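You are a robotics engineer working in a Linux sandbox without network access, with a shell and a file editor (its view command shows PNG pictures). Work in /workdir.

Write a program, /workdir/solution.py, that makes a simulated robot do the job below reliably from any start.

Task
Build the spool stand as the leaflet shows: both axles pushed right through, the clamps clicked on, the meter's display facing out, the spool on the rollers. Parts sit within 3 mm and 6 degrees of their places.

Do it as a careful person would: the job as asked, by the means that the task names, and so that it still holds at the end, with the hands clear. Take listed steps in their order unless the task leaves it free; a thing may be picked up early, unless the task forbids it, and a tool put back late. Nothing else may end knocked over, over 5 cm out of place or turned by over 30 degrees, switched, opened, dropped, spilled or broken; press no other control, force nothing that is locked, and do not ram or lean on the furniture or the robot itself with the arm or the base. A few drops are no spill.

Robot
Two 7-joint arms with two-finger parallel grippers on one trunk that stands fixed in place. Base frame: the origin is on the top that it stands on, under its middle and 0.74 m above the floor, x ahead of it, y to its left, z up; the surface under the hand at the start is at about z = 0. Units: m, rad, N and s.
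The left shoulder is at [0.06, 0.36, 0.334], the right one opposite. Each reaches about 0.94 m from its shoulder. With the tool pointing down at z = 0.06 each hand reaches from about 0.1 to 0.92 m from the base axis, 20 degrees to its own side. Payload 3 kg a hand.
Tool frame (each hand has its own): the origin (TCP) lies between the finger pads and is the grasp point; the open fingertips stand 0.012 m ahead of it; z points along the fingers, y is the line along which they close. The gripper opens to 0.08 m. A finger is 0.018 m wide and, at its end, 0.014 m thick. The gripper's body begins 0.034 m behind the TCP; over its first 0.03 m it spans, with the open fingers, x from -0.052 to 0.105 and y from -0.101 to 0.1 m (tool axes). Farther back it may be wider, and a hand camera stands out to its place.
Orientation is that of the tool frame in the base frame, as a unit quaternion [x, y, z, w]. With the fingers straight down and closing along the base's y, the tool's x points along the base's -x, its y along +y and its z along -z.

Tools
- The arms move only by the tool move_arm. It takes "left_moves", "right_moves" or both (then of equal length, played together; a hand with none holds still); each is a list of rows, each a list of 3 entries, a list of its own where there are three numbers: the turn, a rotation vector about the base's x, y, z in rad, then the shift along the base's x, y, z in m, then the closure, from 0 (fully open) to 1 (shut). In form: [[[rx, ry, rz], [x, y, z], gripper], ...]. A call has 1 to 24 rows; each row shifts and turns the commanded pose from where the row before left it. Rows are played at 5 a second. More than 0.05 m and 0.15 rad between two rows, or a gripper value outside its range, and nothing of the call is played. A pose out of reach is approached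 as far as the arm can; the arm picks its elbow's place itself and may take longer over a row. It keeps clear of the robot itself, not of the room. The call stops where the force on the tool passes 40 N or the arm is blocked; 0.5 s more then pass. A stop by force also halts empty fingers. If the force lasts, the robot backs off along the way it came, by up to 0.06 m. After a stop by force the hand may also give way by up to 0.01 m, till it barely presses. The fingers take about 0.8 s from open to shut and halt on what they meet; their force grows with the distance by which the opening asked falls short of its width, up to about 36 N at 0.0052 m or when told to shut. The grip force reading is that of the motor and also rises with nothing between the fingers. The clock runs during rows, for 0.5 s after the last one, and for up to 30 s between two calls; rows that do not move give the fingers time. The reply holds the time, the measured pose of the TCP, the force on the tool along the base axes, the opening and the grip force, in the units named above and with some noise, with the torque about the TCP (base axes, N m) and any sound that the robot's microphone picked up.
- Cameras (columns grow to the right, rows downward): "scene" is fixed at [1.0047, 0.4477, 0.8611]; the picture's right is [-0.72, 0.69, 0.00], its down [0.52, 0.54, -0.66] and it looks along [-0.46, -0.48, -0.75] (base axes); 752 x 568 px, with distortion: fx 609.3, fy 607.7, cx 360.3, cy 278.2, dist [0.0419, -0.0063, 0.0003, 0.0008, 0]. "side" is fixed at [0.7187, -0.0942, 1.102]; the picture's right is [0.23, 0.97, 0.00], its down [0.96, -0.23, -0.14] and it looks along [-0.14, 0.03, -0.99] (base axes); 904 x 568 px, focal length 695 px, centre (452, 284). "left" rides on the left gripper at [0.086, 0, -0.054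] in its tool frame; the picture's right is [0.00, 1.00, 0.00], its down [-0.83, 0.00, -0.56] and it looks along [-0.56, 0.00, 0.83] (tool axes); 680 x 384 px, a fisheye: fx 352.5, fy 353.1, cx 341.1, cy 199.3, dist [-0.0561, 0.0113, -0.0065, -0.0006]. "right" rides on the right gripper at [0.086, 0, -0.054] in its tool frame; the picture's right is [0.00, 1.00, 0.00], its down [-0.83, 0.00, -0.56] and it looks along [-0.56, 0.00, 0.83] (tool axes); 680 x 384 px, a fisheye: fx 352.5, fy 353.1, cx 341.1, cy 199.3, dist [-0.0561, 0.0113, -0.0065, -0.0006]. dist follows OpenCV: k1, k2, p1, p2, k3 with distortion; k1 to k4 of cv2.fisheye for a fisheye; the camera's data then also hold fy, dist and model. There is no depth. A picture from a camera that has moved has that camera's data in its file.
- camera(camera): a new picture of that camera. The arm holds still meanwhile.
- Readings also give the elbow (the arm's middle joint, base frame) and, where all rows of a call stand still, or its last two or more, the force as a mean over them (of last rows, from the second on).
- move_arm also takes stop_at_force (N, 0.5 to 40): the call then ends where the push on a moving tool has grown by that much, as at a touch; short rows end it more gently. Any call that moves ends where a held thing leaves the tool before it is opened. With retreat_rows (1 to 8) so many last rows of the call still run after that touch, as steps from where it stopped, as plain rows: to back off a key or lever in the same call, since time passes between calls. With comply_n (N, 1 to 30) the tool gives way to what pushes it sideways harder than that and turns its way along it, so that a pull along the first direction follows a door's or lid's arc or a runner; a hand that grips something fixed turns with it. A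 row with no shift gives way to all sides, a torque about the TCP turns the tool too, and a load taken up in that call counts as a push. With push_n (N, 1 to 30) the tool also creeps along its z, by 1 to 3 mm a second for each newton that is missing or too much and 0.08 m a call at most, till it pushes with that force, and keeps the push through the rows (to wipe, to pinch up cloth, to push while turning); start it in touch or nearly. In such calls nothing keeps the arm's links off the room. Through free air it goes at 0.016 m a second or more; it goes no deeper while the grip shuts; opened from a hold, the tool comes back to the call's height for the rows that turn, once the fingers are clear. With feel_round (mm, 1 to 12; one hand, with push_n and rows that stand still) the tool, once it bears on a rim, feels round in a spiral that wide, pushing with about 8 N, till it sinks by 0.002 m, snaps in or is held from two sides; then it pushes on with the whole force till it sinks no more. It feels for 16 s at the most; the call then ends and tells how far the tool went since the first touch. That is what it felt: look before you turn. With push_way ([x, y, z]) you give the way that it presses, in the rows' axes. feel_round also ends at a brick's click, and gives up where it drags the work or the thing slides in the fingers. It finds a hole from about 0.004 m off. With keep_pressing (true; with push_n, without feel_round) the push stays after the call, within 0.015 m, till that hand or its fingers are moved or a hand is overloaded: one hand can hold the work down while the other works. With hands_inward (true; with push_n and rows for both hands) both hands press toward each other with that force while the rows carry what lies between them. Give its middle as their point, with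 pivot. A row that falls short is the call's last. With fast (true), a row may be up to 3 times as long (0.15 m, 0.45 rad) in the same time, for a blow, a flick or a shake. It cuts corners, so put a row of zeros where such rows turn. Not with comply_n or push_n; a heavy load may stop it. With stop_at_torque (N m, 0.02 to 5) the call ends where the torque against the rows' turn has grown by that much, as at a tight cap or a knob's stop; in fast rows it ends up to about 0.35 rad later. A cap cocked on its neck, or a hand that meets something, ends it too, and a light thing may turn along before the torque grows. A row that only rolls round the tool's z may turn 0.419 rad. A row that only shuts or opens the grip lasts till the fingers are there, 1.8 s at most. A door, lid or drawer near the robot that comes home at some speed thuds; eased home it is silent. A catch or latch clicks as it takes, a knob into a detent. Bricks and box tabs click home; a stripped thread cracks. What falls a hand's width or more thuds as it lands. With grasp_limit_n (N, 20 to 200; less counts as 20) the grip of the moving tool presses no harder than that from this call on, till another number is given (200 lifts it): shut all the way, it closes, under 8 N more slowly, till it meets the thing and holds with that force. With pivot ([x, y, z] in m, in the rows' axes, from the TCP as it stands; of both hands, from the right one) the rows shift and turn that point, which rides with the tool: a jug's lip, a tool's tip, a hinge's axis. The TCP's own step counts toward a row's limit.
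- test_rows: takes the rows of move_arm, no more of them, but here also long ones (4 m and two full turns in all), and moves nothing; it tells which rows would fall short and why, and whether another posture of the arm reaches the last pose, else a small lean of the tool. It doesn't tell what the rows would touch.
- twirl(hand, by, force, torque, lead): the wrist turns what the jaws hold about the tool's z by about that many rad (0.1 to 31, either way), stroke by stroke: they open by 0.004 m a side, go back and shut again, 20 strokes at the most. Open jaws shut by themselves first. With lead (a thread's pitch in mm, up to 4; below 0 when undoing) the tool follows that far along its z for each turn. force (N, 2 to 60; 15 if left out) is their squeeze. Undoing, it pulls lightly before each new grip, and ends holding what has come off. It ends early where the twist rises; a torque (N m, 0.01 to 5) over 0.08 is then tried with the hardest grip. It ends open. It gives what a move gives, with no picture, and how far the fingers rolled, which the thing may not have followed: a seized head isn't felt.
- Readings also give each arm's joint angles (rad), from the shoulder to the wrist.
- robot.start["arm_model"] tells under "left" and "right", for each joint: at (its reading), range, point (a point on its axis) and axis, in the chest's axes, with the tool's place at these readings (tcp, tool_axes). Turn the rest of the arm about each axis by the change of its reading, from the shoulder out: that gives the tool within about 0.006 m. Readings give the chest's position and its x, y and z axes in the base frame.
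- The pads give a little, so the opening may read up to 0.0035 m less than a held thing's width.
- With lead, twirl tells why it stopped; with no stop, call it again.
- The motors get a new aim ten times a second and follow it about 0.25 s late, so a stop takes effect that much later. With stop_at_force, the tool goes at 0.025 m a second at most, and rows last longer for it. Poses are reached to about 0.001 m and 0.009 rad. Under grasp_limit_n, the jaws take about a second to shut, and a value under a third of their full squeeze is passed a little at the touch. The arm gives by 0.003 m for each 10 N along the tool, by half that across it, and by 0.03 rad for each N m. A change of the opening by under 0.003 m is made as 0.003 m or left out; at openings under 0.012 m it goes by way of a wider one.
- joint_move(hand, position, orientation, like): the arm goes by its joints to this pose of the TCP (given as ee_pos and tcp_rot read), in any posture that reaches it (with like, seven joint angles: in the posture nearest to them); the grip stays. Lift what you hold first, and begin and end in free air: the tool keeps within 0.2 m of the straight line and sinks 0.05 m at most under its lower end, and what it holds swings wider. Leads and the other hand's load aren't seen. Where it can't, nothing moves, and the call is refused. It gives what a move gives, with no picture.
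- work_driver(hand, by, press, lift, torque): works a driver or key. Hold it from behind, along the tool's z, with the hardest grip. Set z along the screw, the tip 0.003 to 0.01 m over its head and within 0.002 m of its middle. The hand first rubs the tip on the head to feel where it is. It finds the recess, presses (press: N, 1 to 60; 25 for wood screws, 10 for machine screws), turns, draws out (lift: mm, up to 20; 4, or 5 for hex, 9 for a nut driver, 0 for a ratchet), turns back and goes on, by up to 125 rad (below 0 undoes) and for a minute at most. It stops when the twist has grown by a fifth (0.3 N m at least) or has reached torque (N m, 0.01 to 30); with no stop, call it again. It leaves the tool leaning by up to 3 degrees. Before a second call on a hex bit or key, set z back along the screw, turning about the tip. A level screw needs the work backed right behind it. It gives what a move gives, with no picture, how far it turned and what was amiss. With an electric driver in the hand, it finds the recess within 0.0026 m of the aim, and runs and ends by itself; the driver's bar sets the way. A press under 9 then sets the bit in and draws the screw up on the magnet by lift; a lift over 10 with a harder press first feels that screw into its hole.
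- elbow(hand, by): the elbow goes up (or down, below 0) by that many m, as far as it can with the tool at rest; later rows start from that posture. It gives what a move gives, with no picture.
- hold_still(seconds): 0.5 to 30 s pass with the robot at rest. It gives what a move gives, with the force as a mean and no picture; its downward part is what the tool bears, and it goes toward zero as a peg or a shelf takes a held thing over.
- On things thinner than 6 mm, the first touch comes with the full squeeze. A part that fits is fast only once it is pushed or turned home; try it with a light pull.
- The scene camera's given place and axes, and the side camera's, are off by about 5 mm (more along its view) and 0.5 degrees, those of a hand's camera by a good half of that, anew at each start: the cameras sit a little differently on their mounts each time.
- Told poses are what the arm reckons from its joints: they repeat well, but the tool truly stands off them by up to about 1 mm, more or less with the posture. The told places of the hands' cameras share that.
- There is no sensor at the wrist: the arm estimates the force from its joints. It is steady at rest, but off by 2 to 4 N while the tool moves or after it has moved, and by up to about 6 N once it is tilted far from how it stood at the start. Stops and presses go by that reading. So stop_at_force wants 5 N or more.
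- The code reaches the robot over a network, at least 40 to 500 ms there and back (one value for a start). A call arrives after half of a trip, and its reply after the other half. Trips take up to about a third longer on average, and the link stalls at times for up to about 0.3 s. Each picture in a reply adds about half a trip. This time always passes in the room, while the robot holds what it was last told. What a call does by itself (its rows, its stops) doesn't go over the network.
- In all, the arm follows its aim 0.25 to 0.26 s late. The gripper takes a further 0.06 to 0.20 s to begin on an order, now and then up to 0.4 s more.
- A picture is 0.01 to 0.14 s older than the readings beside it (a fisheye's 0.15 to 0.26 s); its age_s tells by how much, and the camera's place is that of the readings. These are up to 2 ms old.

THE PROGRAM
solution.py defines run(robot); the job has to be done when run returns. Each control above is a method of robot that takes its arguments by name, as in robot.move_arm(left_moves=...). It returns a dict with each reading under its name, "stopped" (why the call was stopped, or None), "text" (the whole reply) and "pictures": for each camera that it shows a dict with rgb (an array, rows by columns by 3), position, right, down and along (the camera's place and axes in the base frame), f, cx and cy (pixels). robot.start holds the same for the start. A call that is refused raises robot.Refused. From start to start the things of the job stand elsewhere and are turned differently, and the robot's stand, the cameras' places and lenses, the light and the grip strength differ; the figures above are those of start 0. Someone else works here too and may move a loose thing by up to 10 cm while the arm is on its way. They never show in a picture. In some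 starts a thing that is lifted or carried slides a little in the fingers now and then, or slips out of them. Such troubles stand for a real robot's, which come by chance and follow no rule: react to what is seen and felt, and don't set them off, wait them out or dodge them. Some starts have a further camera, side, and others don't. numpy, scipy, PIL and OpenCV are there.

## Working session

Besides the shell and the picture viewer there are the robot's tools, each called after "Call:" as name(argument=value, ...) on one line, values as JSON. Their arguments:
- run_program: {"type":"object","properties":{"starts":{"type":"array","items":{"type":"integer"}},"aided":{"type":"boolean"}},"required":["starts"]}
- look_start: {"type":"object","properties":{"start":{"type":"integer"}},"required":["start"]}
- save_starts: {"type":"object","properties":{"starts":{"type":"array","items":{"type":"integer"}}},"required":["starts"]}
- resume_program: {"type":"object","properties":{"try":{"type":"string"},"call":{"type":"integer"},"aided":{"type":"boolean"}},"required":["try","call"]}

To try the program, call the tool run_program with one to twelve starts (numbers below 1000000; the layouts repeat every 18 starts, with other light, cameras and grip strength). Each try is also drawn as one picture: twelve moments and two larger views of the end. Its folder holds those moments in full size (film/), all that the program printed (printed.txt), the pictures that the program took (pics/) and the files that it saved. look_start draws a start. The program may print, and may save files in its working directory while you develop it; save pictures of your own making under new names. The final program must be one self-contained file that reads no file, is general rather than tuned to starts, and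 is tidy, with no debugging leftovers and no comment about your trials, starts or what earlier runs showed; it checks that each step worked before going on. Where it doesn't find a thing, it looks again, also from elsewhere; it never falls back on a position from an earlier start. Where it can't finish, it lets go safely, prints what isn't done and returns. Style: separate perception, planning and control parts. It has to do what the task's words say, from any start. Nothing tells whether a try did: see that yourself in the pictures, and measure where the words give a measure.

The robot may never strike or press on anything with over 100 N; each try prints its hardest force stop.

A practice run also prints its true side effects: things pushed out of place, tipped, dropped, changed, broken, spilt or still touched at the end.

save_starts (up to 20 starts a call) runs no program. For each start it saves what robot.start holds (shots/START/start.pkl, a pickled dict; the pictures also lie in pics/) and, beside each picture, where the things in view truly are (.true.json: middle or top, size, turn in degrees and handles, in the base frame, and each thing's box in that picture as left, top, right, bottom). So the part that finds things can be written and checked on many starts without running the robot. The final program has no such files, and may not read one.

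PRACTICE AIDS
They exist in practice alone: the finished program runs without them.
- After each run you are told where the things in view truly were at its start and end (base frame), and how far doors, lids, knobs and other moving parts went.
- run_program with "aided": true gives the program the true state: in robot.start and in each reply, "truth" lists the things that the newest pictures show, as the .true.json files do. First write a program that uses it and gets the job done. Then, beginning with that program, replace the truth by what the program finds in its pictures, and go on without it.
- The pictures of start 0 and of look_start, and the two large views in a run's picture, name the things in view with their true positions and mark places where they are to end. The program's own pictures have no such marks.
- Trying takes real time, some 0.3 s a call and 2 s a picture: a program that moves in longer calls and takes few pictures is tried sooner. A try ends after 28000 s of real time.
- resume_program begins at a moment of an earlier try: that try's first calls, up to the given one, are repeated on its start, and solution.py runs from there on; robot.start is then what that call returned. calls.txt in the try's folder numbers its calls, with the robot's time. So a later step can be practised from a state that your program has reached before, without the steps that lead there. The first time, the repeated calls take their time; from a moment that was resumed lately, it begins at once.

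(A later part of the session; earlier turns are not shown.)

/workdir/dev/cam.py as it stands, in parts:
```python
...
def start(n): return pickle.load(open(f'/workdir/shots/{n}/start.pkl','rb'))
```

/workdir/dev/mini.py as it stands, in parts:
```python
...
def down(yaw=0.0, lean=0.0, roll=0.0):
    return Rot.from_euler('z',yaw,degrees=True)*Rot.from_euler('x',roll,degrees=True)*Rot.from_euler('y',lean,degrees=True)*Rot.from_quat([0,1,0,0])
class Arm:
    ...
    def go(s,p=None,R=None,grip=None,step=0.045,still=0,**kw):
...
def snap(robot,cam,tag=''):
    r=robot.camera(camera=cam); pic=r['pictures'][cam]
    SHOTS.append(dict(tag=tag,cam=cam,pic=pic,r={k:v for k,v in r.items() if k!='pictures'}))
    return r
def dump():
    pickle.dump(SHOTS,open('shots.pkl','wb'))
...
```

```bash
cd /workdir && cat dev/mini.py dev/cam.py dev/sheet.py dev/fitdim.py; cat solution.py | tail -60
```

```text
import numpy as np, pickle, time
from scipy.spatial.transform import Rotation as Rot
def down(yaw=0.0, lean=0.0, roll=0.0):
    return Rot.from_euler('z',yaw,degrees=True)*Rot.from_euler('x',roll,degrees=True)*Rot.from_euler('y',lean,degrees=True)*Rot.from_quat([0,1,0,0])
class Arm:
    def __init__(s,robot,side):
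        s.robot=robot; s.side=side; s.last=robot.start; s.sync(); s.grip=1-robot.start[side+'_grip_width']/0.08
        s.grip=min(1,max(0,s.grip))
    def sync(s):
        s.p=np.array(s.last[s.side+'_ee_pos']); s.R=Rot.from_quat(s.last[s.side+'_tcp_rot'])
    def go(s,p=None,R=None,grip=None,step=0.045,still=0,**kw):
        p=s.p if p is None else np.array(p,float); R=s.R if R is None else R
        if grip is not None: s.grip=grip
        d=p-s.p; w=(R*s.R.inv()).as_rotvec()
        n=int(max(1,np.ceil(np.linalg.norm(d)/step),np.ceil(np.linalg.norm(w)/0.14)))
        rows=[[list(w/n),list(d/n),s.grip]]*n+[[[0,0,0],[0,0,0],s.grip]]*still
        for i in range(0,len(rows),24):
            s.last=s.robot.move_arm(**{s.side+'_moves':rows[i:i+24]},**kw)
            if s.last['stopped']:
                print('STOP',s.last['stopped']); s.sync(); return s.last
        s.p=p; s.R=R
        return s.last
    def show(s,tag=''):
        l=s.last; k=s.side
        print(tag,'t',l['time'],'cmd',np.round(s.p,4),'pos',l[k+'_ee_pos'],l[k+'_tcp_rot'],'F',l[k+'_force'],'T',l[k+'_torque'],'w',l[k+'_grip_width'],l[k+'_grip_force'],'q',l[k+'_joint angles'])
SHOTS=[]
def snap(robot,cam,tag=''):
    r=robot.camera(camera=cam); pic=r['pictures'][cam]
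    SHOTS.append(dict(tag=tag,cam=cam,pic=pic,r={k:v for k,v in r.items() if k!='pictures'}))
    return r
def dump():
    pickle.dump(SHOTS,open('shots.pkl','wb'))
CAMP=np.array([0.086,0,-0.054]); CAMZ=np.array([-0.56,0,0.83]); CAMD=np.array([-0.83,0,-0.56])
def viewpose(P,yaw,lean,dist,up=0.15,roll=0):
    R=down(yaw,lean,roll); d=CAMZ-up*CAMD; d=d/np.linalg.norm(d)
    return np.array(P)-R.apply(CAMP+d*dist),R
def look(A,P,yaw,lean,dist,tag,up=0.15,roll=0):
    p,R=viewpose(P,yaw,lean,dist,up,roll)
    A.go(p,R,still=2)
    e=np.linalg.norm(np.array(A.last[A.side+'_ee_pos'])-p)
    if e>0.003: print('short',tag,yaw,lean,e); A.sync()
    return snap(A.robot,A.side,tag)
import numpy as np, cv2, pickle
class Cam:
    def __init__(s,pic):
        s.rgb=pic.get('rgb'); s.p=np.array(pic['position'],float)
        M=np.array([pic['right'],pic['down'],pic['along']],float); U,_,Vt=np.linalg.svd(M); s.M=U@Vt
        s.fx=pic['f']; s.fy=pic.get('fy',s.fx); s.cx=pic['cx']; s.cy=pic['cy']; s.model=pic.get('model'); s.d=np.array(pic.get('dist',[0,0,0,0,0]),float)
        s.K=np.array([[s.fx,0,s.cx],[0,s.fy,s.cy],[0,0,1]])
    def proj(s,P):
        P=np.asarray(P,float); c=(P-s.p)@s.M.T; x,y,z=c[...,0],c[...,1],c[...,2]
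        if s.model=='fisheye':
            r=np.hypot(x,y)+1e-12; t=np.arctan2(r,z); t2=t*t; k=s.d
            td=t*(1+t2*(k[0]+t2*(k[1]+t2*(k[2]+t2*k[3])))); a=x*td/r; b=y*td/r
        else:
            a=x/z;b=y/z; r2=a*a+b*b; k1,k2,p1,p2,k3=s.d; g=1+r2*(k1+r2*(k2+r2*k3))
            a,b=a*g+2*p1*a*b+p2*(r2+2*a*a), b*g+p1*(r2+2*b*b)+2*p2*a*b
        return np.stack([s.fx*a+s.cx,s.fy*b+s.cy],-1)
    def ray(s,uv):
        uv=np.asarray(uv,float); sh=uv.shape[:-1]; q=uv.reshape(-1,1,2)
        n=cv2.fisheye.undistortPoints(q,s.K,s.d) if s.model=='fisheye' else cv2.undistortPoints(q,s.K,s.d)
        d=np.c_[n.reshape(-1,2),np.ones(len(q))]@s.M; d/=np.linalg.norm(d,axis=1)[:,None]
        return d.reshape(sh+(3,))
    def onz(s,uv,z):
        d=s.ray(uv); return s.p+d*((z-s.p[2])/d[...,2])[...,None]
    def ortho(s,c,ax,ay,w,h,res):
        u,v=np.meshgrid((np.arange(int(w/res))+.5)*res-w/2,(np.arange(int(h/res))+.5)*res-h/2)
        P=np.array(c)+u[...,None]*np.array(ax)+v[...,None]*np.array(ay)
        uv=s.proj(P).astype(np.float32)
        return cv2.remap(np.ascontiguousarray(s.rgb),uv[...,0],uv[...,1],cv2.INTER_CUBIC)
def tri(cams,uvs):
    A=np.zeros((3,3));b=np.zeros(3)
    for c,uv in zip(cams,uvs):
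        d=c.ray(uv); Q=np.eye(3)-np.outer(d,d); A+=Q; b+=Q@c.p
    return np.linalg.solve(A,b)
def start(n): return pickle.load(open(f'/workdir/shots/{n}/start.pkl','rb'))
import sys; sys.path.insert(0,'/workdir/dev')
from cam import *
from PIL import Image, ImageDraw
def sheet(ims,cols,path='/tmp/s.png',labels=None):
    h=max(i.shape[0] for i in ims); w=max(i.shape[1] for i in ims); rows=(len(ims)+cols-1)//cols
    o=Image.new('RGB',(w*cols,h*rows)); d=ImageDraw.Draw(o)
    for k,i in enumerate(ims):
        o.paste(Image.fromarray(np.ascontiguousarray(i)),((k%cols)*w,(k//cols)*h))
        d.text(((k%cols)*w+3,(k//cols)*h+3),str(labels[k]) if labels else str(k),fill=(255,0,255))
    o.save(path)
def crop(cm,P,w,h,z):
    u,v=cm.proj(P); M=np.array([[z,0,w/2-u*z],[0,z,h/2-v*z]])
    return cv2.warpAffine(np.ascontiguousarray(cm.rgb),M,(w,h),flags=cv2.INTER_CUBIC)
"""dev tool: fit model dimensions + hand-eye from many views"""
import sys; sys.path.insert(0,'/workdir/dev')
from sheet import *
from scipy.spatial.transform import Rotation as Rot
from scipy.ndimage import gaussian_filter1d
import copy
def box(x0,x1,y0,y1,z0,z1): return (-1,(x0+x1)/2,(y0+y1)/2,(z0+z1)/2,abs(x1-x0)/2,abs(y1-y0)/2,abs(z1-z0)/2)
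def cyl(axis,c,r,a0,a1):
    c=list(c); c[axis]=(a0+a1)/2; h=[r,r,r]; h[axis]=abs(a1-a0)/2; return (axis,*c,*h)
def tray(cx,cy,hx,hy,t,z0,z1):
    return [box(cx-hx-t,cx+hx+t,cy+s*hy,cy+s*(hy+t),z0,z1) for s in(-1,1)]+[box(cx+s*hx,cx+s*(hx+t),cy-hy,cy+hy,z0,z1) for s in(-1,1)]
def inside(S,P):
    q=np.abs(P[:,None]-S[:,1:4])/S[:,4:7]; ok=q.max(2)<1
    for j in np.where(S[:,0]>=0)[0]:
        a=int(S[j,0]); ok[:,j]&=(np.delete(q[:,j],a,1)**2).sum(1)<1
    return ok.any(1)
def recipes(S,step=2.0):
    I=[];U=[];T=[]
    for j,s in enumerate(S):
        if s[0]<0:
            for a in range(3):
                n=max(1,int((2*s[4+a]-1.5)/step)); b,c=[k for k in range(3) if k!=a]
                if s[4+a]<1.4: continue
                for sb in(-1,1):
                    for sc in(-1,1):
                        u=np.zeros((n,3)); u[:,a]=((np.arange(n)+.5)/n*2-1)*(1-.75/s[4+a]); u[:,b]=sb;u[:,c]=sc
                        I+=[j]*n;U+=list(u);T+=[np.eye(3)[a]]*n
        else:
            a=int(s[0]); b,c=[k for k in range(3) if k!=a]; n=int(6.28*s[4+b]/step*1.5); t=np.arange(n)*2*np.pi/n
            for sa in(-1,1):
                u=np.zeros((n,3));u[:,a]=sa;u[:,b]=np.cos(t);u[:,c]=np.sin(t); w=np.zeros((n,3));w[:,b]=-np.sin(t);w[:,c]=np.cos(t)
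                I+=[j]*n;U+=list(u);T+=list(w)
    I=np.array(I);U=np.array(U);T=np.array(T); P=S[I,1:4]+U*S[I,4:7]
    n1=np.zeros_like(P); ax=np.where(S[I,0]>=0,S[I,0],(np.abs(T).argmax(1)+1)%3).astype(int); n1[np.arange(len(P)),ax]=1; n2=np.cross(T,n1)
    cnt=sum(inside(S,P+0.05*(a*n1+b*n2)).astype(int) for a in(-1,1) for b in(-1,1))
    k=(cnt==1)|(cnt==3)
    return I[k],U[k],T[k]
def sil(S,eye,step=2.0):
    I=[];U=[];T=[]
    for j,s in enumerate(S):
        if s[0]<0: continue
        a=int(s[0]); b,c=[k for k in range(3) if k!=a]; d=(eye-s[1:4])[[b,c]]; D=np.hypot(*d)
        if D<s[4+b]*1.1: continue
        n=max(1,int((2*s[4+a]-1)/step))
        for sg in(-1,1):
            t=np.arctan2(d[1],d[0])+sg*np.arccos(s[4+b]/D); u=np.zeros((n,3));u[:,a]=(np.arange(n)+.5)/n*2-1;u[:,b]=np.cos(t);u[:,c]=np.sin(t)
            I+=[j]*n;U+=list(u);T+=[np.eye(3)[a]]*n
    return np.array(I,int),np.array(U).reshape(-1,3),np.array(T).reshape(-1,3)
def hidden(S,eye,P,eps=0.15):
    H=np.maximum(S[:,4:7]-eps,0.01); o=(eye-S[:,1:4])/H; d=(P-eye)[:,None]/H+1e-12
    t0=(-1-o)/d;t1=(1-o)/d; lo=np.minimum(t0,t1).max(2);hi=np.maximum(t0,t1).min(2)
    for j in np.where(S[:,0]>=0)[0]:
        k=[i for i in range(3) if i!=S[j,0]]; dd=d[:,j][:,k];oo=o[j,k]; A=(dd**2).sum(1);B=dd@oo;D=B*B-A*(oo@oo-1); r=np.sqrt(np.maximum(D,0))
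        lo[:,j]=np.maximum(lo[:,j],(-B-r)/A);hi[:,j]=np.where(D>0,np.minimum(hi[:,j],(-B+r)/A),-1)
    return ((lo<hi)&(lo<1)&(hi>0)).any(1)
def mounted(c,m):
    c=copy.copy(c); c.p=c.p+c.M.T@np.array(m[:3])/1000; c.M=Rot.from_rotvec(np.radians(m[3:])).as_matrix().T@c.M; return c
def pose(p): return Rot.from_euler('xyz',[p.get('RX',0),p.get('RY',0),p['yaw']],degrees=True).as_matrix(),np.array([p['X'],p['Y'],p['Z']])
def mnt(p): return [p[k] for k in('mx','my','mz','ma','mb','mc')]
def visible(shape,p,c,extra=None):
    S=np.array(shape(p),float); R,t=pose(p); eye=R.T@(c.p*1000-t)
    I,U,T=[np.concatenate(x) for x in zip(recipes(S),sil(S,eye))]
    P=S[I,1:4]+U*S[I,4:7]; k=~hidden(S if extra is None else np.r_[S,np.array(extra(p),float)],eye,P)
    uv=c.proj((P@R.T+t)/1000); k&=(uv[:,0]>8)&(uv[:,0]<672)&(uv[:,1]>8)&(uv[:,1]<376)
    if FING: k&=~((uv[:,1]>285)&(abs(uv[:,0]-341)>105))
    d=c.proj(((P+T*0.5)@R.T+t)/1000)-uv; l=np.linalg.norm(d,axis=1); k&=l>0.25; d/=l[:,None]+1e-9
    return I[k],U[k],uv[k],d[k]
FING=True
def find(c,uv,d,sig):
    n=d[:,::-1]*[1,-1]; s=np.arange(-3*sig-2,3*sig+2.01,0.25); im=c.rgb.astype(np.float32); pr=0
    for o in(-1.5,0,1.5):
        q=(uv[:,None]+o*d[:,None]+s[None,:,None]*n[:,None]).astype(np.float32); pr=pr+cv2.remap(im,q[...,0],q[...,1],cv2.INTER_CUBIC)/3
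    g=np.linalg.norm(gaussian_filter1d(pr,2.4,axis=1,order=1),axis=2)*4
    pk=np.zeros_like(g); pk[:,1:-1]=np.where((g[:,1:-1]>=g[:,:-2])&(g[:,1:-1]>g[:,2:]),g[:,1:-1],0)
    j=(pk*np.exp(-s**2/2/sig**2)).argmax(1).clip(1,len(s)-2); r=np.arange(len(j)); a,b,e=g[r,j-1],g[r,j],g[r,j+1]
    off=s[j]+0.25*np.clip(0.5*(a-e)/(a-2*b+e-1e-9),-1,1)
    return n,uv+n*off[:,None],np.clip((pk[r,j]-4)/12,0,1)
def fit(shape,p,free,cams,sigs=(5,4,3,2,2,1.5,1.5,1,1,1),extra=None,prior={}):
    p=dict(p); p0=dict(p)
    for sig in sigs:
        obs=[]
        for c in cams:
            cm=mounted(c,mnt(p)); I,U,uv,d=visible(shape,p,cm,extra)
            if len(I): obs.append((c,I,U)+find(c,uv,d,sig))
        def res(p):
            S=np.array(shape(p),float); R,t=pose(p)
            return np.concatenate([((mounted(c,mnt(p)).proj(((S[I,1:4]+U*S[I,4:7])@R.T+t)/1000)-tg)*n).sum(1) for c,I,U,n,tg,w in obs])
        w0=np.concatenate([o[5] for o in obs]); r=res(p)
        J=np.array([(res({**p,k:p[k]+0.01})-r)/0.01 for k in free]).T; x=np.zeros(len(free))
        pw=np.array([1/prior.get(k,5)**2 for k in free]); dp=np.array([p[k]-p0[k] for k in free])
        for it in range(5):
            e=r+J@x; w=w0/(1+(e/(0.5*sig))**2)**2; x=-np.linalg.solve(J.T@(J*w[:,None])+np.diag(pw),J.T@(w*r)+pw*dp)
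        for k,v in zip(free,x): p[k]+=v
    k=0; pv=[]
    for o in obs:
        n=len(o[1]); pv.append(round(float(np.median(np.abs(e[k:k+n][w0[k:k+n]>.5]))),2)); k+=n
    print('n',len(r),'median res per view',pv); print({k:round(float(p[k]),2) for k in free})
    return p
def draw(shape,p,c,w,h,z,extra=None,P=None,gam=1):
    cm=mounted(c,mnt(p)); P=pose(p)[1]/1000 if P is None else P; im=crop(cm,P,w,h,z); im=(255*(im/255.)**gam).astype(np.uint8); u0=cm.proj(P); I,U,uv,d=visible(shape,p,cm,extra)
    for q in (uv-u0)*z+[w/2,h/2]: cv2.circle(im,(int(round(q[0])),int(round(q[1]))),1,(255,0,0),-1)
    return im
M0=dict(mx=0,my=0,mz=0,ma=0,mb=0,mc=0)
MK=list(M0)
    def __init__(s,robot,side):
        s.robot=robot; s.side=side; s.last=robot.start; s.sync(); s.grip=1-robot.start[side+'_grip_width']/0.08
        s.grip=min(1,max(0,s.grip))
    def sync(s):
        s.p=np.array(s.last[s.side+'_ee_pos']); s.R=Rot.from_quat(s.last[s.side+'_tcp_rot'])
    def go(s,p=None,R=None,grip=None,step=0.045,still=0,**kw):
        p=s.p if p is None else np.array(p,float); R=s.R if R is None else R
        if grip is not None: s.grip=grip
        d=p-s.p; w=(R*s.R.inv()).as_rotvec()
        n=int(max(1,np.ceil(np.linalg.norm(d)/step),np.ceil(np.linalg.norm(w)/0.14)))
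        rows=[[list(w/n),list(d/n),s.grip]]*n+[[[0,0,0],[0,0,0],s.grip]]*still
        for i in range(0,len(rows),24):
            s.last=s.robot.move_arm(**{s.side+'_moves':rows[i:i+24]},**kw)
            if s.last['stopped']:
                print('STOP',s.last['stopped']); s.sync(); return s.last
        s.p=p; s.R=R
        return s.last
    def show(s,tag=''):
        l=s.last; k=s.side
        print(tag,'t',l['time'],'cmd',np.round(s.p,4),'pos',l[k+'_ee_pos'],l[k+'_tcp_rot'],'F',l[k+'_force'],'T',l[k+'_torque'],'w',l[k+'_grip_width'],l[k+'_grip_force'],'q',l[k+'_joint angles'])
SHOTS=[]
def snap(robot,cam,tag=''):
    r=robot.camera(camera=cam); pic=r['pictures'][cam]
    SHOTS.append(dict(tag=tag,cam=cam,pic=pic,r={k:v for k,v in r.items() if k!='pictures'}))
    return r
def dump():
    pickle.dump(SHOTS,open('shots.pkl','wb'))
CAMP=np.array([0.086,0,-0.054]); CAMZ=np.array([-0.56,0,0.83]); CAMD=np.array([-0.83,0,-0.56])
def viewpose(P,yaw,lean,dist,up=0.15,roll=0):
    R=down(yaw,lean,roll); d=CAMZ-up*CAMD; d=d/np.linalg.norm(d)
    return np.array(P)-R.apply(CAMP+d*dist),R
def look(A,P,yaw,lean,dist,tag,up=0.15,roll=0):
    p,R=viewpose(P,yaw,lean,dist,up,roll)
    A.go(p,R,still=2)
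    e=np.linalg.norm(np.array(A.last[A.side+'_ee_pos'])-p)
    if e>0.003: print('short',tag,yaw,lean,e); A.sync()
    return snap(A.robot,A.side,tag)
def run(robot):
    L=Arm(robot,'left'); R=Arm(robot,'right')
    L.go([0.5,0.15,0.3],down(0))
    for g in (0,0.4,0.7,0.85,1.0):
        L.go([0.45,0.15,0.1],down(-90,0),g,still=6); L.show('g'); snap(robot,'left','fing')
    L.go([0.5,0.12,0.3],down(0),0.5)
    R.go([0.5,-0.3,0.3],down(0))
    for yaw in (0,-45,-90,-135,-179):
        L.go([0.5,0.12,0.3],down(yaw),0.5,still=2)
        R.go([0.5,-0.08,0.3],down(90,-55),still=2); L.show('L'); R.show('R'); snap(robot,'right','hand'); SHOTS[-1]['r']=R.last
    R.go([0.5,-0.2,0.3],down(90,0)); R.show(); print(R.last['right_elbow'])
    R.go([0.5,-0.2,0.3],down(0,0)); R.show(); print(R.last['right_elbow'])
    R.go([0.5,-0.3,0.3],down(-90,-30)); R.show(); print(R.last['right_elbow']); snap(robot,'right','wall')
    R.go([0.35,-0.3,0.35],down(-90,-30)); R.show(); print(R.last['right_elbow']); snap(robot,'right','wall')
    R.go([0.6,-0.3,0.35],down(-90,-30)); R.show(); print(R.last['right_elbow']); snap(robot,'right','wall')
    R.go([0.5,-0.3,0.3],down(0,0)); R.show(); print(R.last['right_elbow'])
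    for i in range(3):
        R.go([0.5,-0.3,0.3],down(0,0),still=10); print(R.last['right_elbow'])
    L.go(None,down(-90)); L.go(None,down(0)); L.go([0.5,0.1,0.15],down(90)); L.show(); print(L.last['left_elbow'])
    print(robot.test_rows(left_moves=[[[0,0,1.0],[0,0,0],0]]))
    L.go([0.5,0.1,0.15],down(0)); L.show(); print(L.last['left_elbow'])
    r=robot.joint_move(hand='left',position=[0.5,0.2,0.3],orientation=[0,1,0,0],like=robot.start['left_joint angles']); print(r['text'])
    dump()
```

View /workdir/start0/pics/000_scene.png

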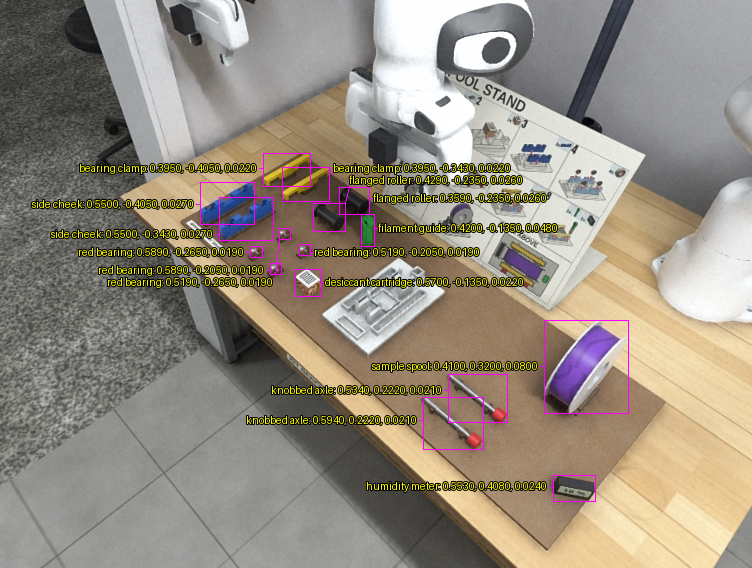

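View /workdir/start0/pics/000_side.png

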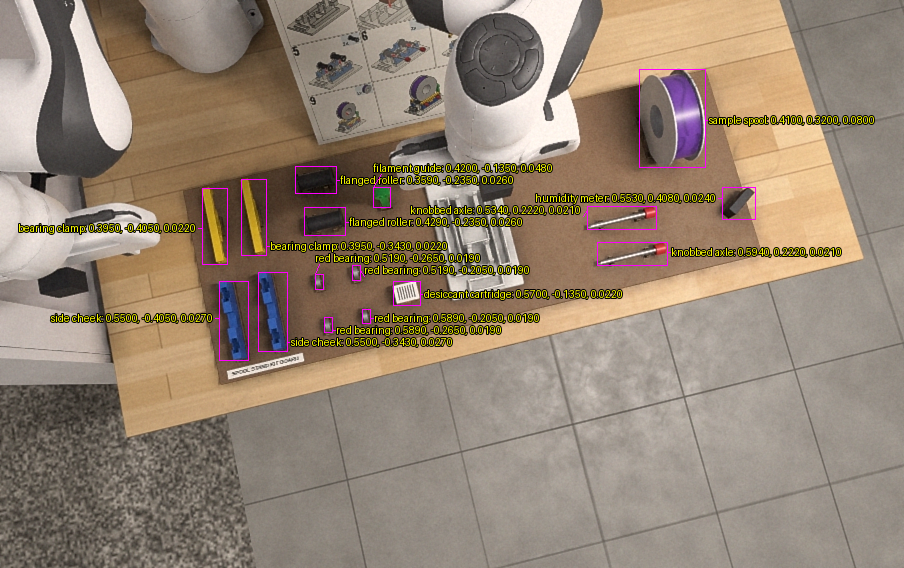

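```bash
cd /workdir && cat dev/dim_base.py dev/dim_parts.py; python3 - <<'E'
import json,pickle
t=json.load(open('shots/3/pics/000_scene.true.json')) if __import__('os').path.exists('shots/3/pics/000_scene.true.json') else None
print(json.dumps(t)[:2500])
s=pickle.load(open('shots/3/start.pkl','rb'))
print(s.keys()); print(s['arm_model'])
print({k:(v if k!='rgb' else v.shape) for k,v in s['pictures']['left'].items()})
E
ls shots/3/pics
```

```text
import sys; sys.path.insert(0,'/workdir/dev')
from fitdim import *
S=pickle.load(open('runs/005_start0/shots.pkl','rb'))
C=[Cam(s['pic']) for s in S[:15]]
def base(p):
    g=type('P',(),p)
    s=[box(g.px0,g.px1,-g.py,g.py,-g.pt,0)]
    for k in(-1,1): s+=tray(0,k*g.sy,g.sx,g.sw,g.st,0,g.sh)
    s+=tray(0,0,g.cx,g.cy,g.ct,0,g.ch)+tray(g.ex,0,g.ew,g.ey,g.et,0,g.eh)+tray(g.gx,0,g.gw,g.gy,g.gt,0,g.gh)
    for a in(-1,1):
        for b in(-1,1):
            y0,y1=b*g.ry-g.rt,b*g.ry+g.rt
            s+=[box(a*g.rx-g.ri,a*g.rx+g.ri,y0,y1,0,g.rh)]+[box(a*g.rx+k*g.ri,a*g.rx+k*g.ro,y0,y1,0,g.rp) for k in(-1,1)]
    return s
p=dict(M0,X=500.5,Y=-11,Z=20,yaw=-0.5,px0=-97,px1=97,py=57,pt=6,sy=36.5,sx=61,sw=7,st=2.5,sh=12,cx=15,cy=19,ct=2.5,ch=9,ex=83.5,ew=7.5,ey=24.5,et=2.5,eh=9,gx=-86,gw=6.5,gy=7.5,gt=2.5,gh=16,ry=14,rt=3,rx=40,ri=13,ro=16,rh=20,rp=37)
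p=fit(base,p,MK+['X','Y','Z','yaw'],C,sigs=(8,6,5,4,3,3))
p=fit(base,p,list(p),C,sigs=(3,3,2,2,2,1.5,1.5,1,1,1,1))
pickle.dump(p,open('/tmp/pb.pkl','wb'))
sheet([draw(base,p,C[i],1000,640,2.4) for i in (7,11)],2)
import sys; sys.path.insert(0,'/workdir/dev')
from fitdim import *
S=pickle.load(open('runs/005_start0/shots.pkl','rb'))
C=[Cam(s['pic']) for s in S]
def cheek(p):
    g=type('P',(),p)
    s=[box(-g.L,g.L,-g.w,g.w,0,g.pf)]
    s+=[box(-g.n,g.n,-g.w,g.w,g.pf,g.nz)]
    for a in(-1,1):
        s+=[box(a*g.n,a*(g.c-g.px),-g.w,g.w,g.pf,g.H),box(a*(g.c+g.px),a*g.L,-g.w,g.w,g.pf,g.H)]
        for b in(-1,1):
            s+=[box(a*(g.c-g.ax),a*(g.c+g.ax),b*g.pw,b*g.w,g.pf,g.az)]+[box(a*g.c+k*g.ax,a*g.c+k*g.px,b*g.pw,b*g.w,g.pf,g.H) for k in(-1,1)]
    return s
p=dict(M0,X=550,Y=-405,Z=8,yaw=0,L=60,w=6,pf=20,n=13,nz=24,c=40,px=11.7,H=37,ax=5.5,pw=4.3,az=28)
ex=lambda p:tray(0,0,61,7,2,0,6)
cs=C[24:29]
p=fit(cheek,p,MK,cs,sigs=(8,6,5,4,3,3),extra=ex)
p=fit(cheek,p,MK+['L','w','n','nz','c','px','H','ax','pw','az'],cs,sigs=(4,3,3,2,2,2,1.5,1.5,1,1,1,1),extra=ex)
m={k:p[k] for k in MK}
ims=[draw(cheek,p,C[i],1000,360,2.8,extra=ex,P=[.55,-.405,.03],gam=.6) for i in (26,28)]
def clamp(p):
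    g=type('P',(),p)
    return [box(-g.L,g.L,-g.w,g.w,g.b,g.H),box(-g.m,g.m,-g.w,g.w,g.mz2,g.b),box(-g.t,g.t,-g.tw,g.tw,0,g.mz2)]+[box(a*g.f,a*g.L,-g.w,g.w,g.fz,g.b) for a in(-1,1)]
p=dict(m,X=395,Y=-405,Z=8,yaw=0,L=60,w=6,b=20,H=28,m=28,mz2=12,t=12,tw=6,f=53,fz=12)
ex=lambda p:tray(0,0,13,7,2,0,6)
p=fit(clamp,p,['X','Y','L','w','b','H','m','mz2','t','tw','f','fz'],C[29:34],sigs=(5,4,3,3,2,2,2,1.5,1.5,1,1,1,1),extra=ex)
ims+=[draw(clamp,p,C[i],1000,360,2.8,extra=ex,P=[.395,-.405,.025],gam=.8) for i in (31,30)]
def roller(p):
    g=type('P',(),p)
    return [cyl(1,(0,0,0),g.r,-g.i,g.i),cyl(1,(0,0,0),g.R,g.i,g.o),cyl(1,(0,0,0),g.R,-g.o,-g.i)]
p=dict(m,X=429,Y=-235,Z=26,yaw=0,r=12,R=16,i=26,o=29)
p=fit(roller,p,['X','Y','Z','r','R','i','o'],C[34:39])
def guide(p):
    g=type('P',(),p)
    return [box(-g.a,g.a,-g.b,g.b,0,g.c),cyl(0,(0,0,g.c),g.r,-g.h,g.h)]
p=dict(m,X=420,Y=-135,Z=8,yaw=0,a=6,b=6,c=68,r=12,h=6)
p=fit(guide,p,['X','Y','a','b','c','r','h'],C[49:54],extra=lambda p:tray(0,0,7,7,2,0,12))
ims+=[np.hstack([draw(guide,p,C[i],500,360,2.5,P=[.42,-.135,.05]) for i in (50,51)])]
def cart(p):
    g=type('P',(),p); return [box(-g.a,g.a,-g.b,g.b,0,g.c)]
p=fit(cart,dict(m,X=570,Y=-135,Z=8,yaw=0,a=14,b=18,c=28),['X','Y','a','b','c'],C[44:49])
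def bear(p):
    g=type('P',(),p); return [cyl(1,(0,0,0),g.r,-g.h,g.h)]
p=fit(bear,dict(m,X=589,Y=-265,Z=19,yaw=0,r=11,h=3.5),['X','Y','Z','r','h'],C[39:44],extra=lambda p:tray(0,0,12,4.5,2,-11,-2))
pb=pickle.load(open('/tmp/pb.pkl','rb')); m={k:pb[k] for k in MK}
def axle(p):
    g=type('P',(),p); return [cyl(1,(0,0,0),g.r,g.a,g.b),cyl(1,(0,0,0),g.R,g.b,g.c)]
p=fit(axle,dict(m,X=594,Y=222,Z=21,yaw=0,r=3.8,R=9,a=-49,b=38.5,c=54.5),['X','Z','r','R','b','c'],C[15:18])
ims+=[draw(axle,p,C[15],1000,360,4.2)]
def spool(p):
    g=type('P',(),p); return [cyl(1,(0,0,0),g.r,-g.i,g.i),cyl(1,(0,0,0),g.R,g.i,g.o),cyl(1,(0,0,0),g.R,-g.o,-g.i)]
p=fit(spool,dict(m,X=410,Y=320,Z=80,yaw=0,r=64,R=70,i=20,o=22),['X','Y','Z','r','R','i','o'],C[21:24])
sheet(ims,2)
{"time_s": 0.0, "things": [{"name": "side cheek", "centre": [0.55, -0.405, 0.027], "size": [0.012, 0.12, 0.037], "yaw": 90.0, "tilt": 0, "foot_top_z": [0.008, 0.045], "box": [124, 397, 190, 481]}, {"name": "side cheek", "centre": [0.55, -0.343, 0.027], "size": [0.012, 0.12, 0.037], "yaw": 90.0, "tilt": 0, "foot_top_z": [0.008, 0.045], "box": [169, 372, 233, 450]}, {"name": "red bearing", "centre": [0.589, -0.265, 0.019], "size": [0.022, 0.022, 0.007], "yaw": 0.0, "tilt": 90, "foot_top_z": [0.007, 0.031], "box": [262, 391, 277, 407]}, {"name": "red bearing", "centre": [0.589, -0.205, 0.019], "size": [0.022, 0.022, 0.007], "yaw": 0.0, "tilt": 90, "foot_top_z": [0.007, 0.031], "box": [299, 366, 313, 382]}, {"name": "red bearing", "centre": [0.519, -0.265, 0.019], "size": [0.022, 0.022, 0.007], "yaw": 0.0, "tilt": 90, "foot_top_z": [0.007, 0.031], "box": [232, 360, 245, 376]}, {"name": "red bearing", "centre": [0.519, -0.205, 0.019], "size": [0.022, 0.022, 0.007], "yaw": 0.0, "tilt": 90, "foot_top_z": [0.007, 0.031], "box": [267, 338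, 281, 353]}, {"name": "flanged roller", "centre": [0.429, -0.235, 0.026], "size": [0.032, 0.032, 0.058], "yaw": 0.0, "tilt": 90, "foot_top_z": [0.008, 0.044], "box": [195, 300, 242, 338]}, {"name": "knobbed axle", "centre": [0.594, 0.222, 0.021], "size": [0.018, 0.018, 0.109], "yaw": 0.0, "tilt": 90, "foot_top_z": [0.011, 0.031], "box": [489, 220, 536, 254]}, {"name": "flanged roller", "centre": [0.359, -0.235, 0.026], "size": [0.032, 0.032, 0.058], "yaw": 0.0, "tilt": 90, "foot_top_z": [0.008, 0.044], "box": [169, 275, 215, 312]}, {"name": "knobbed axle", "centre": [0.534, 0.222, 0.021], "size": [0.018, 0.018, 0.109], "yaw": 0.0, "tilt": 90, "foot_top_z": [0.011, 0.031], "box": [460, 204, 507, 237]}, {"name": "desiccant cartridge", "centre": [0.57, -0.135, 0.022], "size": [0.036, 0.028, 0.028], "yaw": 90.0, "tilt": 0, "foot_top_z": [0.008, 0.036], "box": [319, 321, 353, 357]}, {"name": "humidity meter", "centre": [0.612, 0.458, 0.007], "size": [0.048, 0.014, 0.032], "yaw": -136.0, "tilt": 90, "foot_top_z": [0.0, 0.014], "box": [586, 184, 618, 202]}, {"name": "filament guide", "centre": [0.42, -0.135, 0.048], "size": [0.024, 0.012, 0.08], "yaw": 90.0, "tilt": 0, "foot_top_z": [0.008, 0.088], "box": [259, 249, 277, 291]}, {"name": "sample spool", "centre": [0.41, 0.32, 0.08], "size": [0.14, 0.14, 0.044], "yaw": -134.0, "tilt": 90, "foot_top_z": [0.01, 0.15], "box": [434, 100, 508, 183]}, {"name": "bearing clamp", "centre": [0.395, 
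dict_keys(['stopped', 'text', 'time', 'left_ee_pos', 'left_tcp_rot', 'left_force', 'left_torque', 'left_grip_width', 'left_grip_force', 'left_joint angles', 'left_elbow', 'right_ee_pos', 'right_tcp_rot', 'right_force', 'right_torque', 'right_grip_width', 'right_grip_force', 'right_joint angles', 'right_elbow', 'chest position', 'chest axes', 'pictures', 'arm_model'])
{'left': {'at': [0.56636, 0.44698, -0.02653, 1.40866, 0.01344, 1.28613, 0.53913], 'range': [[-2.86234, 2.86234], [-1.72788, 1.72788], [-2.86234, 2.86234], [0.10472, 3.03687], [-2.86234, 2.86234], [-0.57596, 3.12414], [-3.64774, 2.07694]], 'point': [[0.06, 0.36, 0.0], [0.06, 0.36, 0.0], [0.1753, 0.2867, 0.285], [0.2392, 0.2486, 0.2493], [0.5749, 0.0467, 0.2206], [0.5749, 0.0467, 0.2206], [0.6503, 0.0014, 0.1136]], 'axis': [[0.0, 0.0, -1.0], [0.5366, 0.8438, 0.0], [-0.3648, 0.232, -0.9017], [0.5162, 0.8564, 0.0115], [-0.8236, 0.4927, 0.2809], [0.513, 0.8584, -0.0014], [0.0007, 0.0012, 1.0]], 'slides': [False, False, False, False, False, False, False], 'tcp': [0.6502, 0.0013, 0.0136], 'tool_axes': [[-1.0, -0.0004, 0.0007], [-0.0004, 1.0, -0.0012], [-0.0007, -0.0012, -1.0]]}, 'right': {'at': [-0.14102, -0.18989, 0.00192, 2.31553, 0.00035, 1.01631, -0.13945], 'range': [[-2.86234, 2.86234], [-1.72788, 1.72788], [-2.86234, 2.86234], [0.10472, 3.03687], [-2.86234, 2.86234], [-0.57596, 3.12414], [-3.64774, 2.07694]], 'point': [[0.06, -0.36, 0.0], [0.06, -0.36, 0.0], [0.0009, -0.3516, 0.3104], [0.0812, -0.3629, 0.3259], [0.4474, -0.4142, 0.1937], [0.4474, -0.4142, 0.1937], [0.5346, -0.4265, 0.0867]], 'axis': [[0.0, 0.0, 1.0], [0.1406, 0.9901, 0.0], [-0.1869, 0.0265, 0.982], [0.1388, 0.9903, -0.0004], [0.8417, -0.1182, -0.5268], [0.139, 0.9903, 0.0], [-0.0003, 0.0, -1.0]], 'slides': [False, False, False, False, False,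 False, False], 'tcp': [0.5345, -0.4265, -0.0133], 'tool_axes': [[-1.0, -0.0001, 0.0003], [-0.0001, 1.0, 0.0], [-0.0003, 0.0, -1.0]]}}
{'position': array([0.5638, 0.0006, 0.402 ]), 'right': array([-0.0012,  1.    , -0.001 ]), 'down': array([0.8278, 0.0015, 0.561 ]), 'along': array([ 5.610e-01, -2.000e-04, -8.278e-01]), 'f': 352.5, 'cx': 341.1, 'cy': 199.3, 'fy': 353.1, 'dist': array([-0.0561,  0.0113, -0.0065, -0.0006]), 'model': 'fisheye', 'age_s': 0.246, 'rgb': (384, 680, 3)}
000_left.json
000_left.png
000_left.true.json
000_right.json
000_right.png
000_right.true.json
000_scene.json
000_scene.png
000_scene.true.json
000_side.json
000_side.png
000_side.true.json
```

```bash
cd /workdir && python3 -c "
import pickle; p=pickle.load(open('/tmp/pb.pkl','rb')); print({k:round(float(v),2) for k,v in p.items()})"
cat > dev/exp1.py <<'E'
B=np.array([0.5,-0.011,0.0163])
def brief(A,tag):
    l=A.last;k=A.side
    snd=[x for x in l['text'].split('\n') if 'sound' in x.lower() or 'hear' in x.lower()]
    print(tag,'t',l['time'],'pos',np.round((np.array(l[k+'_ee_pos'])-B)*1000,1),'F',l[k+'_force'],'w',l[k+'_grip_width'],l[k+'_grip_force'],l['stopped'],snd)
def g(w): return 1-w/80
def put(A,src,dst,yaw,opening,release,tag,lean=0,force=8,hover=0.035,H=0.13,yaw2=None):
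    robot=A.robot; src=np.array(src); dst=B+np.array(dst)/1000; R=down(yaw,lean); R2=R if yaw2 is None else down(yaw2,lean)
    A.go([A.p[0],A.p[1],max(A.p[2],H)]); A.go([src[0],src[1],H],R,g(opening)); A.go(src+[0,0,0.04],still=2); snap(robot,A.side,tag+' over')
    A.go(src,step=0.02,still=1); A.go(grip=1.0); brief(A,tag+' grasp')
    A.go(src+[0,0,0.03],step=0.01);A.go([src[0],src[1],H],still=2); snap(robot,A.side,tag+' lifted'); brief(A,' lifted')
    A.go([dst[0],dst[1],H],R2); A.go(dst+[0,0,hover],still=2); snap(robot,A.side,tag+' hover'); brief(A,' hover')
    A.go(dst-[0,0,0.003],step=0.005,stop_at_force=force); brief(A,' down')
    if tag.startswith('clamp'): print(A.last['text'])
    A.go(still=2); snap(robot,A.side,tag+' seated')
    A.go(grip=g(release)); A.go(A.p+[0,0,0.04],step=0.02,still=2); r=snap(robot,A.side,tag+' done'); brief(A,' done')
    for t in r['truth']:
        d=(np.array(t['centre'])-B)*1000
        if np.linalg.norm(d[:2]-np.array(dst-B)[:2]*1000)<48 and tag[:4] in t['name']: print('   ',t['name'],np.round(d,1),t['yaw'],t['tilt'])
def run(robot):
    L=Arm(robot,'left'); R=Arm(robot,'right')
    try:
        L.go([0.5,0.35,0.3],down(0))
        put(R,[.57,-.135,.008+.0275],[0,0,27.5],0,56,44,'cartridge',hover=0.045)
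        put(R,[.55+.04,-.343,.008+.037],[40,36,37],0,32,18,'cheek1')
        put(R,[.55+.04,-.405,.008+.037],[40,-36,37],0,32,18,'cheek2')
        for i,(s,d) in enumerate([((.519,-.205),(-40,36)),((.519,-.265),(-40,-36)),((.589,-.205),(40,36)),((.589,-.265),(40,-36))]):
            put(R,[*s,.019+.0152],[*d,35+15.2],0,24,13,'bearing%d'%i,hover=0.02)
        put(R,[.429,-.235,.026+.007],[40,0,41.5],90,44,32,'roller1')
        put(R,[.359,-.235,.026+.007],[-40,0,41.5],90,44,32,'roller2')
        R.go([0.5,-0.3,0.25],down(0))
        for sx,dx in ((.594,40),(.534,-40)):
            A=L; src=np.array([sx,.222+.0385+.0105,.024]); Rr=down(90)
            A.go([src[0],src[1],0.13],Rr,g(36)); A.go(src+[0,0,0.04],still=2); snap(robot,'left','axle over')
            A.go(src,step=0.02,still=1); A.go(grip=1.0); brief(A,'axle grasp'); A.go(src+[0,0,0.07],step=0.02,still=2); snap(robot,'left','axle lifted')
            dst=B+np.array([dx,42+10.5,38])/1000
            A.go(dst+[0,0.098,0.04]); A.go(dst+[0,0.098,0],step=0.02,still=2); snap(robot,'left','axle hover'); brief(A,' hover')
            for k in (0.08,0.06,0.03,-0.003):
                A.go(dst+[0,k,0],step=0.005,stop_at_force=10); brief(A,' push')
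                if A.last['stopped']: break
            A.go(still=2); snap(robot,'left','axle seated'); A.go(grip=g(30)); A.go(A.p+[0,0,0.05],step=0.02,still=2); r=snap(robot,'left','axle done')
            print([(t['name'],np.round((np.array(t['centre'])-B)*1000,1).tolist()) for t in r['truth'] if 'axle' in t['name'] or 'roller' in t['name']])
            A.go(A.p+[0,0,0.05])
        L.go([0.5,0.35,0.3],down(0))
        put(R,[.395,-.343,.008+.026],[0,36,25+26],0,32,24,'clamp1',force=30,hover=0.025)
        put(R,[.395,-.405,.008+.026],[0,-36,25+26],0,32,24,'clamp2',force=30,hover=0.025)
        put(R,[.42,-.135,.008+.071],[-85,0,71],90,32,24,'guide',H=0.17)
        R.go([0.5,-0.3,0.25],down(0))
        put(L,[.41,.32,.08+.05],[0,0,156],0,70,70,'spool',H=0.26,hover=0.03,force=6)
        snap(robot,'scene','end'); snap(robot,'side','end')
    finally: dump()
E
cat dev/mini.py dev/exp1.py > solution.py
```

```text
{'mx': -0.55, 'my': -1.31, 'mz': 4.39, 'ma': 0.12, 'mb': 0.13, 'mc': -0.11, 'X': 500.07, 'Y': -11.02, 'Z': 16.83, 'yaw': -0.06, 'px0': -97.36, 'px1': 97.63, 'py': 57.54, 'pt': 6.81, 'sy': 35.87, 'sx': 61.22, 'sw': 7.24, 'st': 1.94, 'sh': 13.98, 'cx': 15.31, 'cy': 19.31, 'ct': 2.09, 'ch': 8.66, 'ex': 82.87, 'ew': 8.15, 'ey': 25.01, 'et': 2.26, 'eh': 9.73, 'gx': -84.83, 'gw': 7.04, 'gy': 7.04, 'gt': 2.17, 'gh': 17.8, 'ry': 13.99, 'rt': 2.97, 'rx': 39.94, 'ri': 12.64, 'ro': 15.7, 'rh': 22.55, 'rp': 38.59}
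```

Call:
run_program(starts=[0], aided=true)

```text
start 0: the program ran to its end; ended at 426 s after 280 calls; force stops 0; side effects: none; picture: runs/007_start0/film.png
truly, at the start (base frame, m): side cheek middle [0.55, -0.405, 0.027], turned 90.0 degrees; side cheek middle [0.55, -0.343, 0.027], turned 90.0 degrees; red bearing middle [0.589, -0.265, 0.019], turned 0.0 degrees; red bearing middle [0.589, -0.205, 0.019], turned 0.0 degrees; red bearing middle [0.519, -0.265, 0.019], turned 0.0 degrees; red bearing middle [0.519, -0.205, 0.019], turned 0.0 degrees; flanged roller middle [0.429, -0.235, 0.026], turned 0.0 degrees; knobbed axle middle [0.594, 0.222, 0.021], turned 0.0 degrees; flanged roller middle [0.359, -0.235, 0.026], turned 0.0 degrees; knobbed axle middle [0.534, 0.222, 0.021], turned 0.0 degrees; desiccant cartridge middle [0.57, -0.135, 0.022], turned 90.0 degrees; humidity meter middle [0.553, 0.408, 0.024], turned 125.0 degrees; filament guide middle [0.42, -0.135, 0.048], turned 90.0 degrees; sample spool middle [0.41, 0.32, 0.08], turned -142.0 degrees; bearing clamp middle [0.395, -0.405, 0.022], turned 90.0 degrees; bearing clamp middle [0.395, -0.343, 0.022], turned 90.0 degrees
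truly, at the end (base frame, m): side cheek middle [0.482, -0.107, 0.037], turned 68.0 degrees; side cheek middle [0.509, -0.039, 0.037], turned 68.0 degrees; red bearing middle [0.518, -0.122, 0.052], turned -4.0 degrees; red bearing middle [0.546, -0.055, 0.052], turned -4.0 degrees; red bearing middle [0.452, -0.077, 0.039], turned 46.0 degrees; red bearing middle [0.472, -0.025, 0.052], turned -22.0 degrees; flanged roller middle [0.532, -0.089, 0.051], turned 158.0 degrees; knobbed axle middle [0.551, -0.005, 0.039], turned -167.0 degrees; flanged roller middle [0.46, -0.058, 0.058], turned -94.0 degrees; knobbed axle middle [0.466, 0.014, 0.048], turned -138.0 degrees; desiccant cartridge middle [0.496, -0.072, 0.032], turned 68.0 degrees; humidity meter middle [0.553, 0.408, 0.024], turned 124.0 degrees; filament guide middle [0.369, 0.005, 0.014], turned 69.0 degrees; sample spool middle [0.512, 0.027, 0.092], turned -112.0 degrees; bearing clamp middle [0.504, -0.048, 0.062], turned 87.0 degrees; bearing clamp middle [0.506, 0.047, 0.014], turned 83.0 degrees
None []
 down t 358.5 pos [  3.7 -34.6  55.8] F [1.6, -0.7, 18.9] w 0.0113 36.2 None []
time: 358.5
left_ee_pos: [0.4982, 0.3506, 0.2998]
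left_tcp_rot: [0.0, 1.0, 0.0, 0.001]
left_force: [-1.5, -1.9, 0.4]
left_torque: [0.07, -0.24, -0.09]
left_grip_width: 0.0296
left_grip_force: 0.2
left_joint angles: [1.091, -0.548, -1.004, 2.447, -0.524, 1.073, 0.429]
left_elbow: [0.0629, 0.505, 0.627]
right_ee_pos: [0.5037, -0.0456, 0.0721]
right_tcp_rot: [-0.001, 1.0, 0.001, 0.0]
right_force: [1.6, -0.7, 18.9]
right_torque: [-0.09, 0.2, 0.18]
right_grip_width: 0.0113
right_grip_force: 36.2
right_joint angles: [-0.115, 0.581, 0.688, 2.196, -0.681, 0.585, 1.077]
right_elbow: [0.2911, -0.3341, 0.5631]
right joints allow a turn about the tool's z of: [2.094, -5.061]
chest position: [-0.0001, 0.0, 0.334]
chest axes: [[1.0, 0.0, 0.0003], [0.0, 1.0, 0.0], [-0.0003, 0.0, 1.0]]
 done t 365.0 pos [  1.2 -36.1  87.1] F [-0.7, 0.1, -1.8] w 0.0246 0.1 None []
    bearing clamp [  2.  -33.   45.7] 91.0 4
guide grasp t 375.8 pos [ -79.3 -124.    62.2] F [0.1, 0.8, 0.4] w 0.0117 35.9 None []
 lifted t 379.1 pos [ -79.3 -124.   153.3] F [-0.4, 0.6, -1.0] w 0.0117 35.8 None []
 hover t 383.0 pos [-84.3   0.2 105.5] F [0.4, 0.5, 0.3] w 0.0117 35.6 None []
STOP stopped in row 8 (right hand): the force on the tool changed by as much as was asked; the commanded pose now lies on the row's line, as far along as the tool got
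 down t 386.3 pos [-84.5   0.3  72.2] F [-1.1, 0.4, 0.9] w 0.0117 36.2 stopped in row 8 (right hand): the force on the tool changed by as much as was asked; the commanded pose now lies on the row's line, as far along as the tool got []
 done t 391.8 pos [-84.1  -0.2 111.7] F [-1.3, 1.1, -0.9] w 0.0238 0.1 None []
spool grasp t 404.7 pos [-92.2 331.5 113.9] F [0.2, -1.2, 0.8] w 0.0441 36.2 None []
 lifted t 408.2 pos [-92.7 332.2 243.4] F [-0.6, 0.2, -2.5] w 0.0441 36.1 None []
 hover t 414.6 pos [ -1.3   0.7 186.3] F [-0.1, -1.1, -3.2] w 0.0441 35.7 None []
STOP stopped in row 7 (left hand): the force on the tool changed by as much as was asked; the commanded pose now lies on the row's line, as far along as the tool got
 down t 417.7 pos [ -1.1   0.7 161.9] F [-0.6, -0.2, -1.9] w 0.0441 36.2 stopped in row 7 (left hand): the force on the tool changed by as much as was asked; the commanded pose now lies on the row's line, as far along as the tool got []
 done t 423.4 pos [ -1.4   0.8 201.5] F [-0.8, 0.1, 0.8] w 0.0698 0.0 None []
    sample spool [12.  38.  75.7] -112.0 96
```

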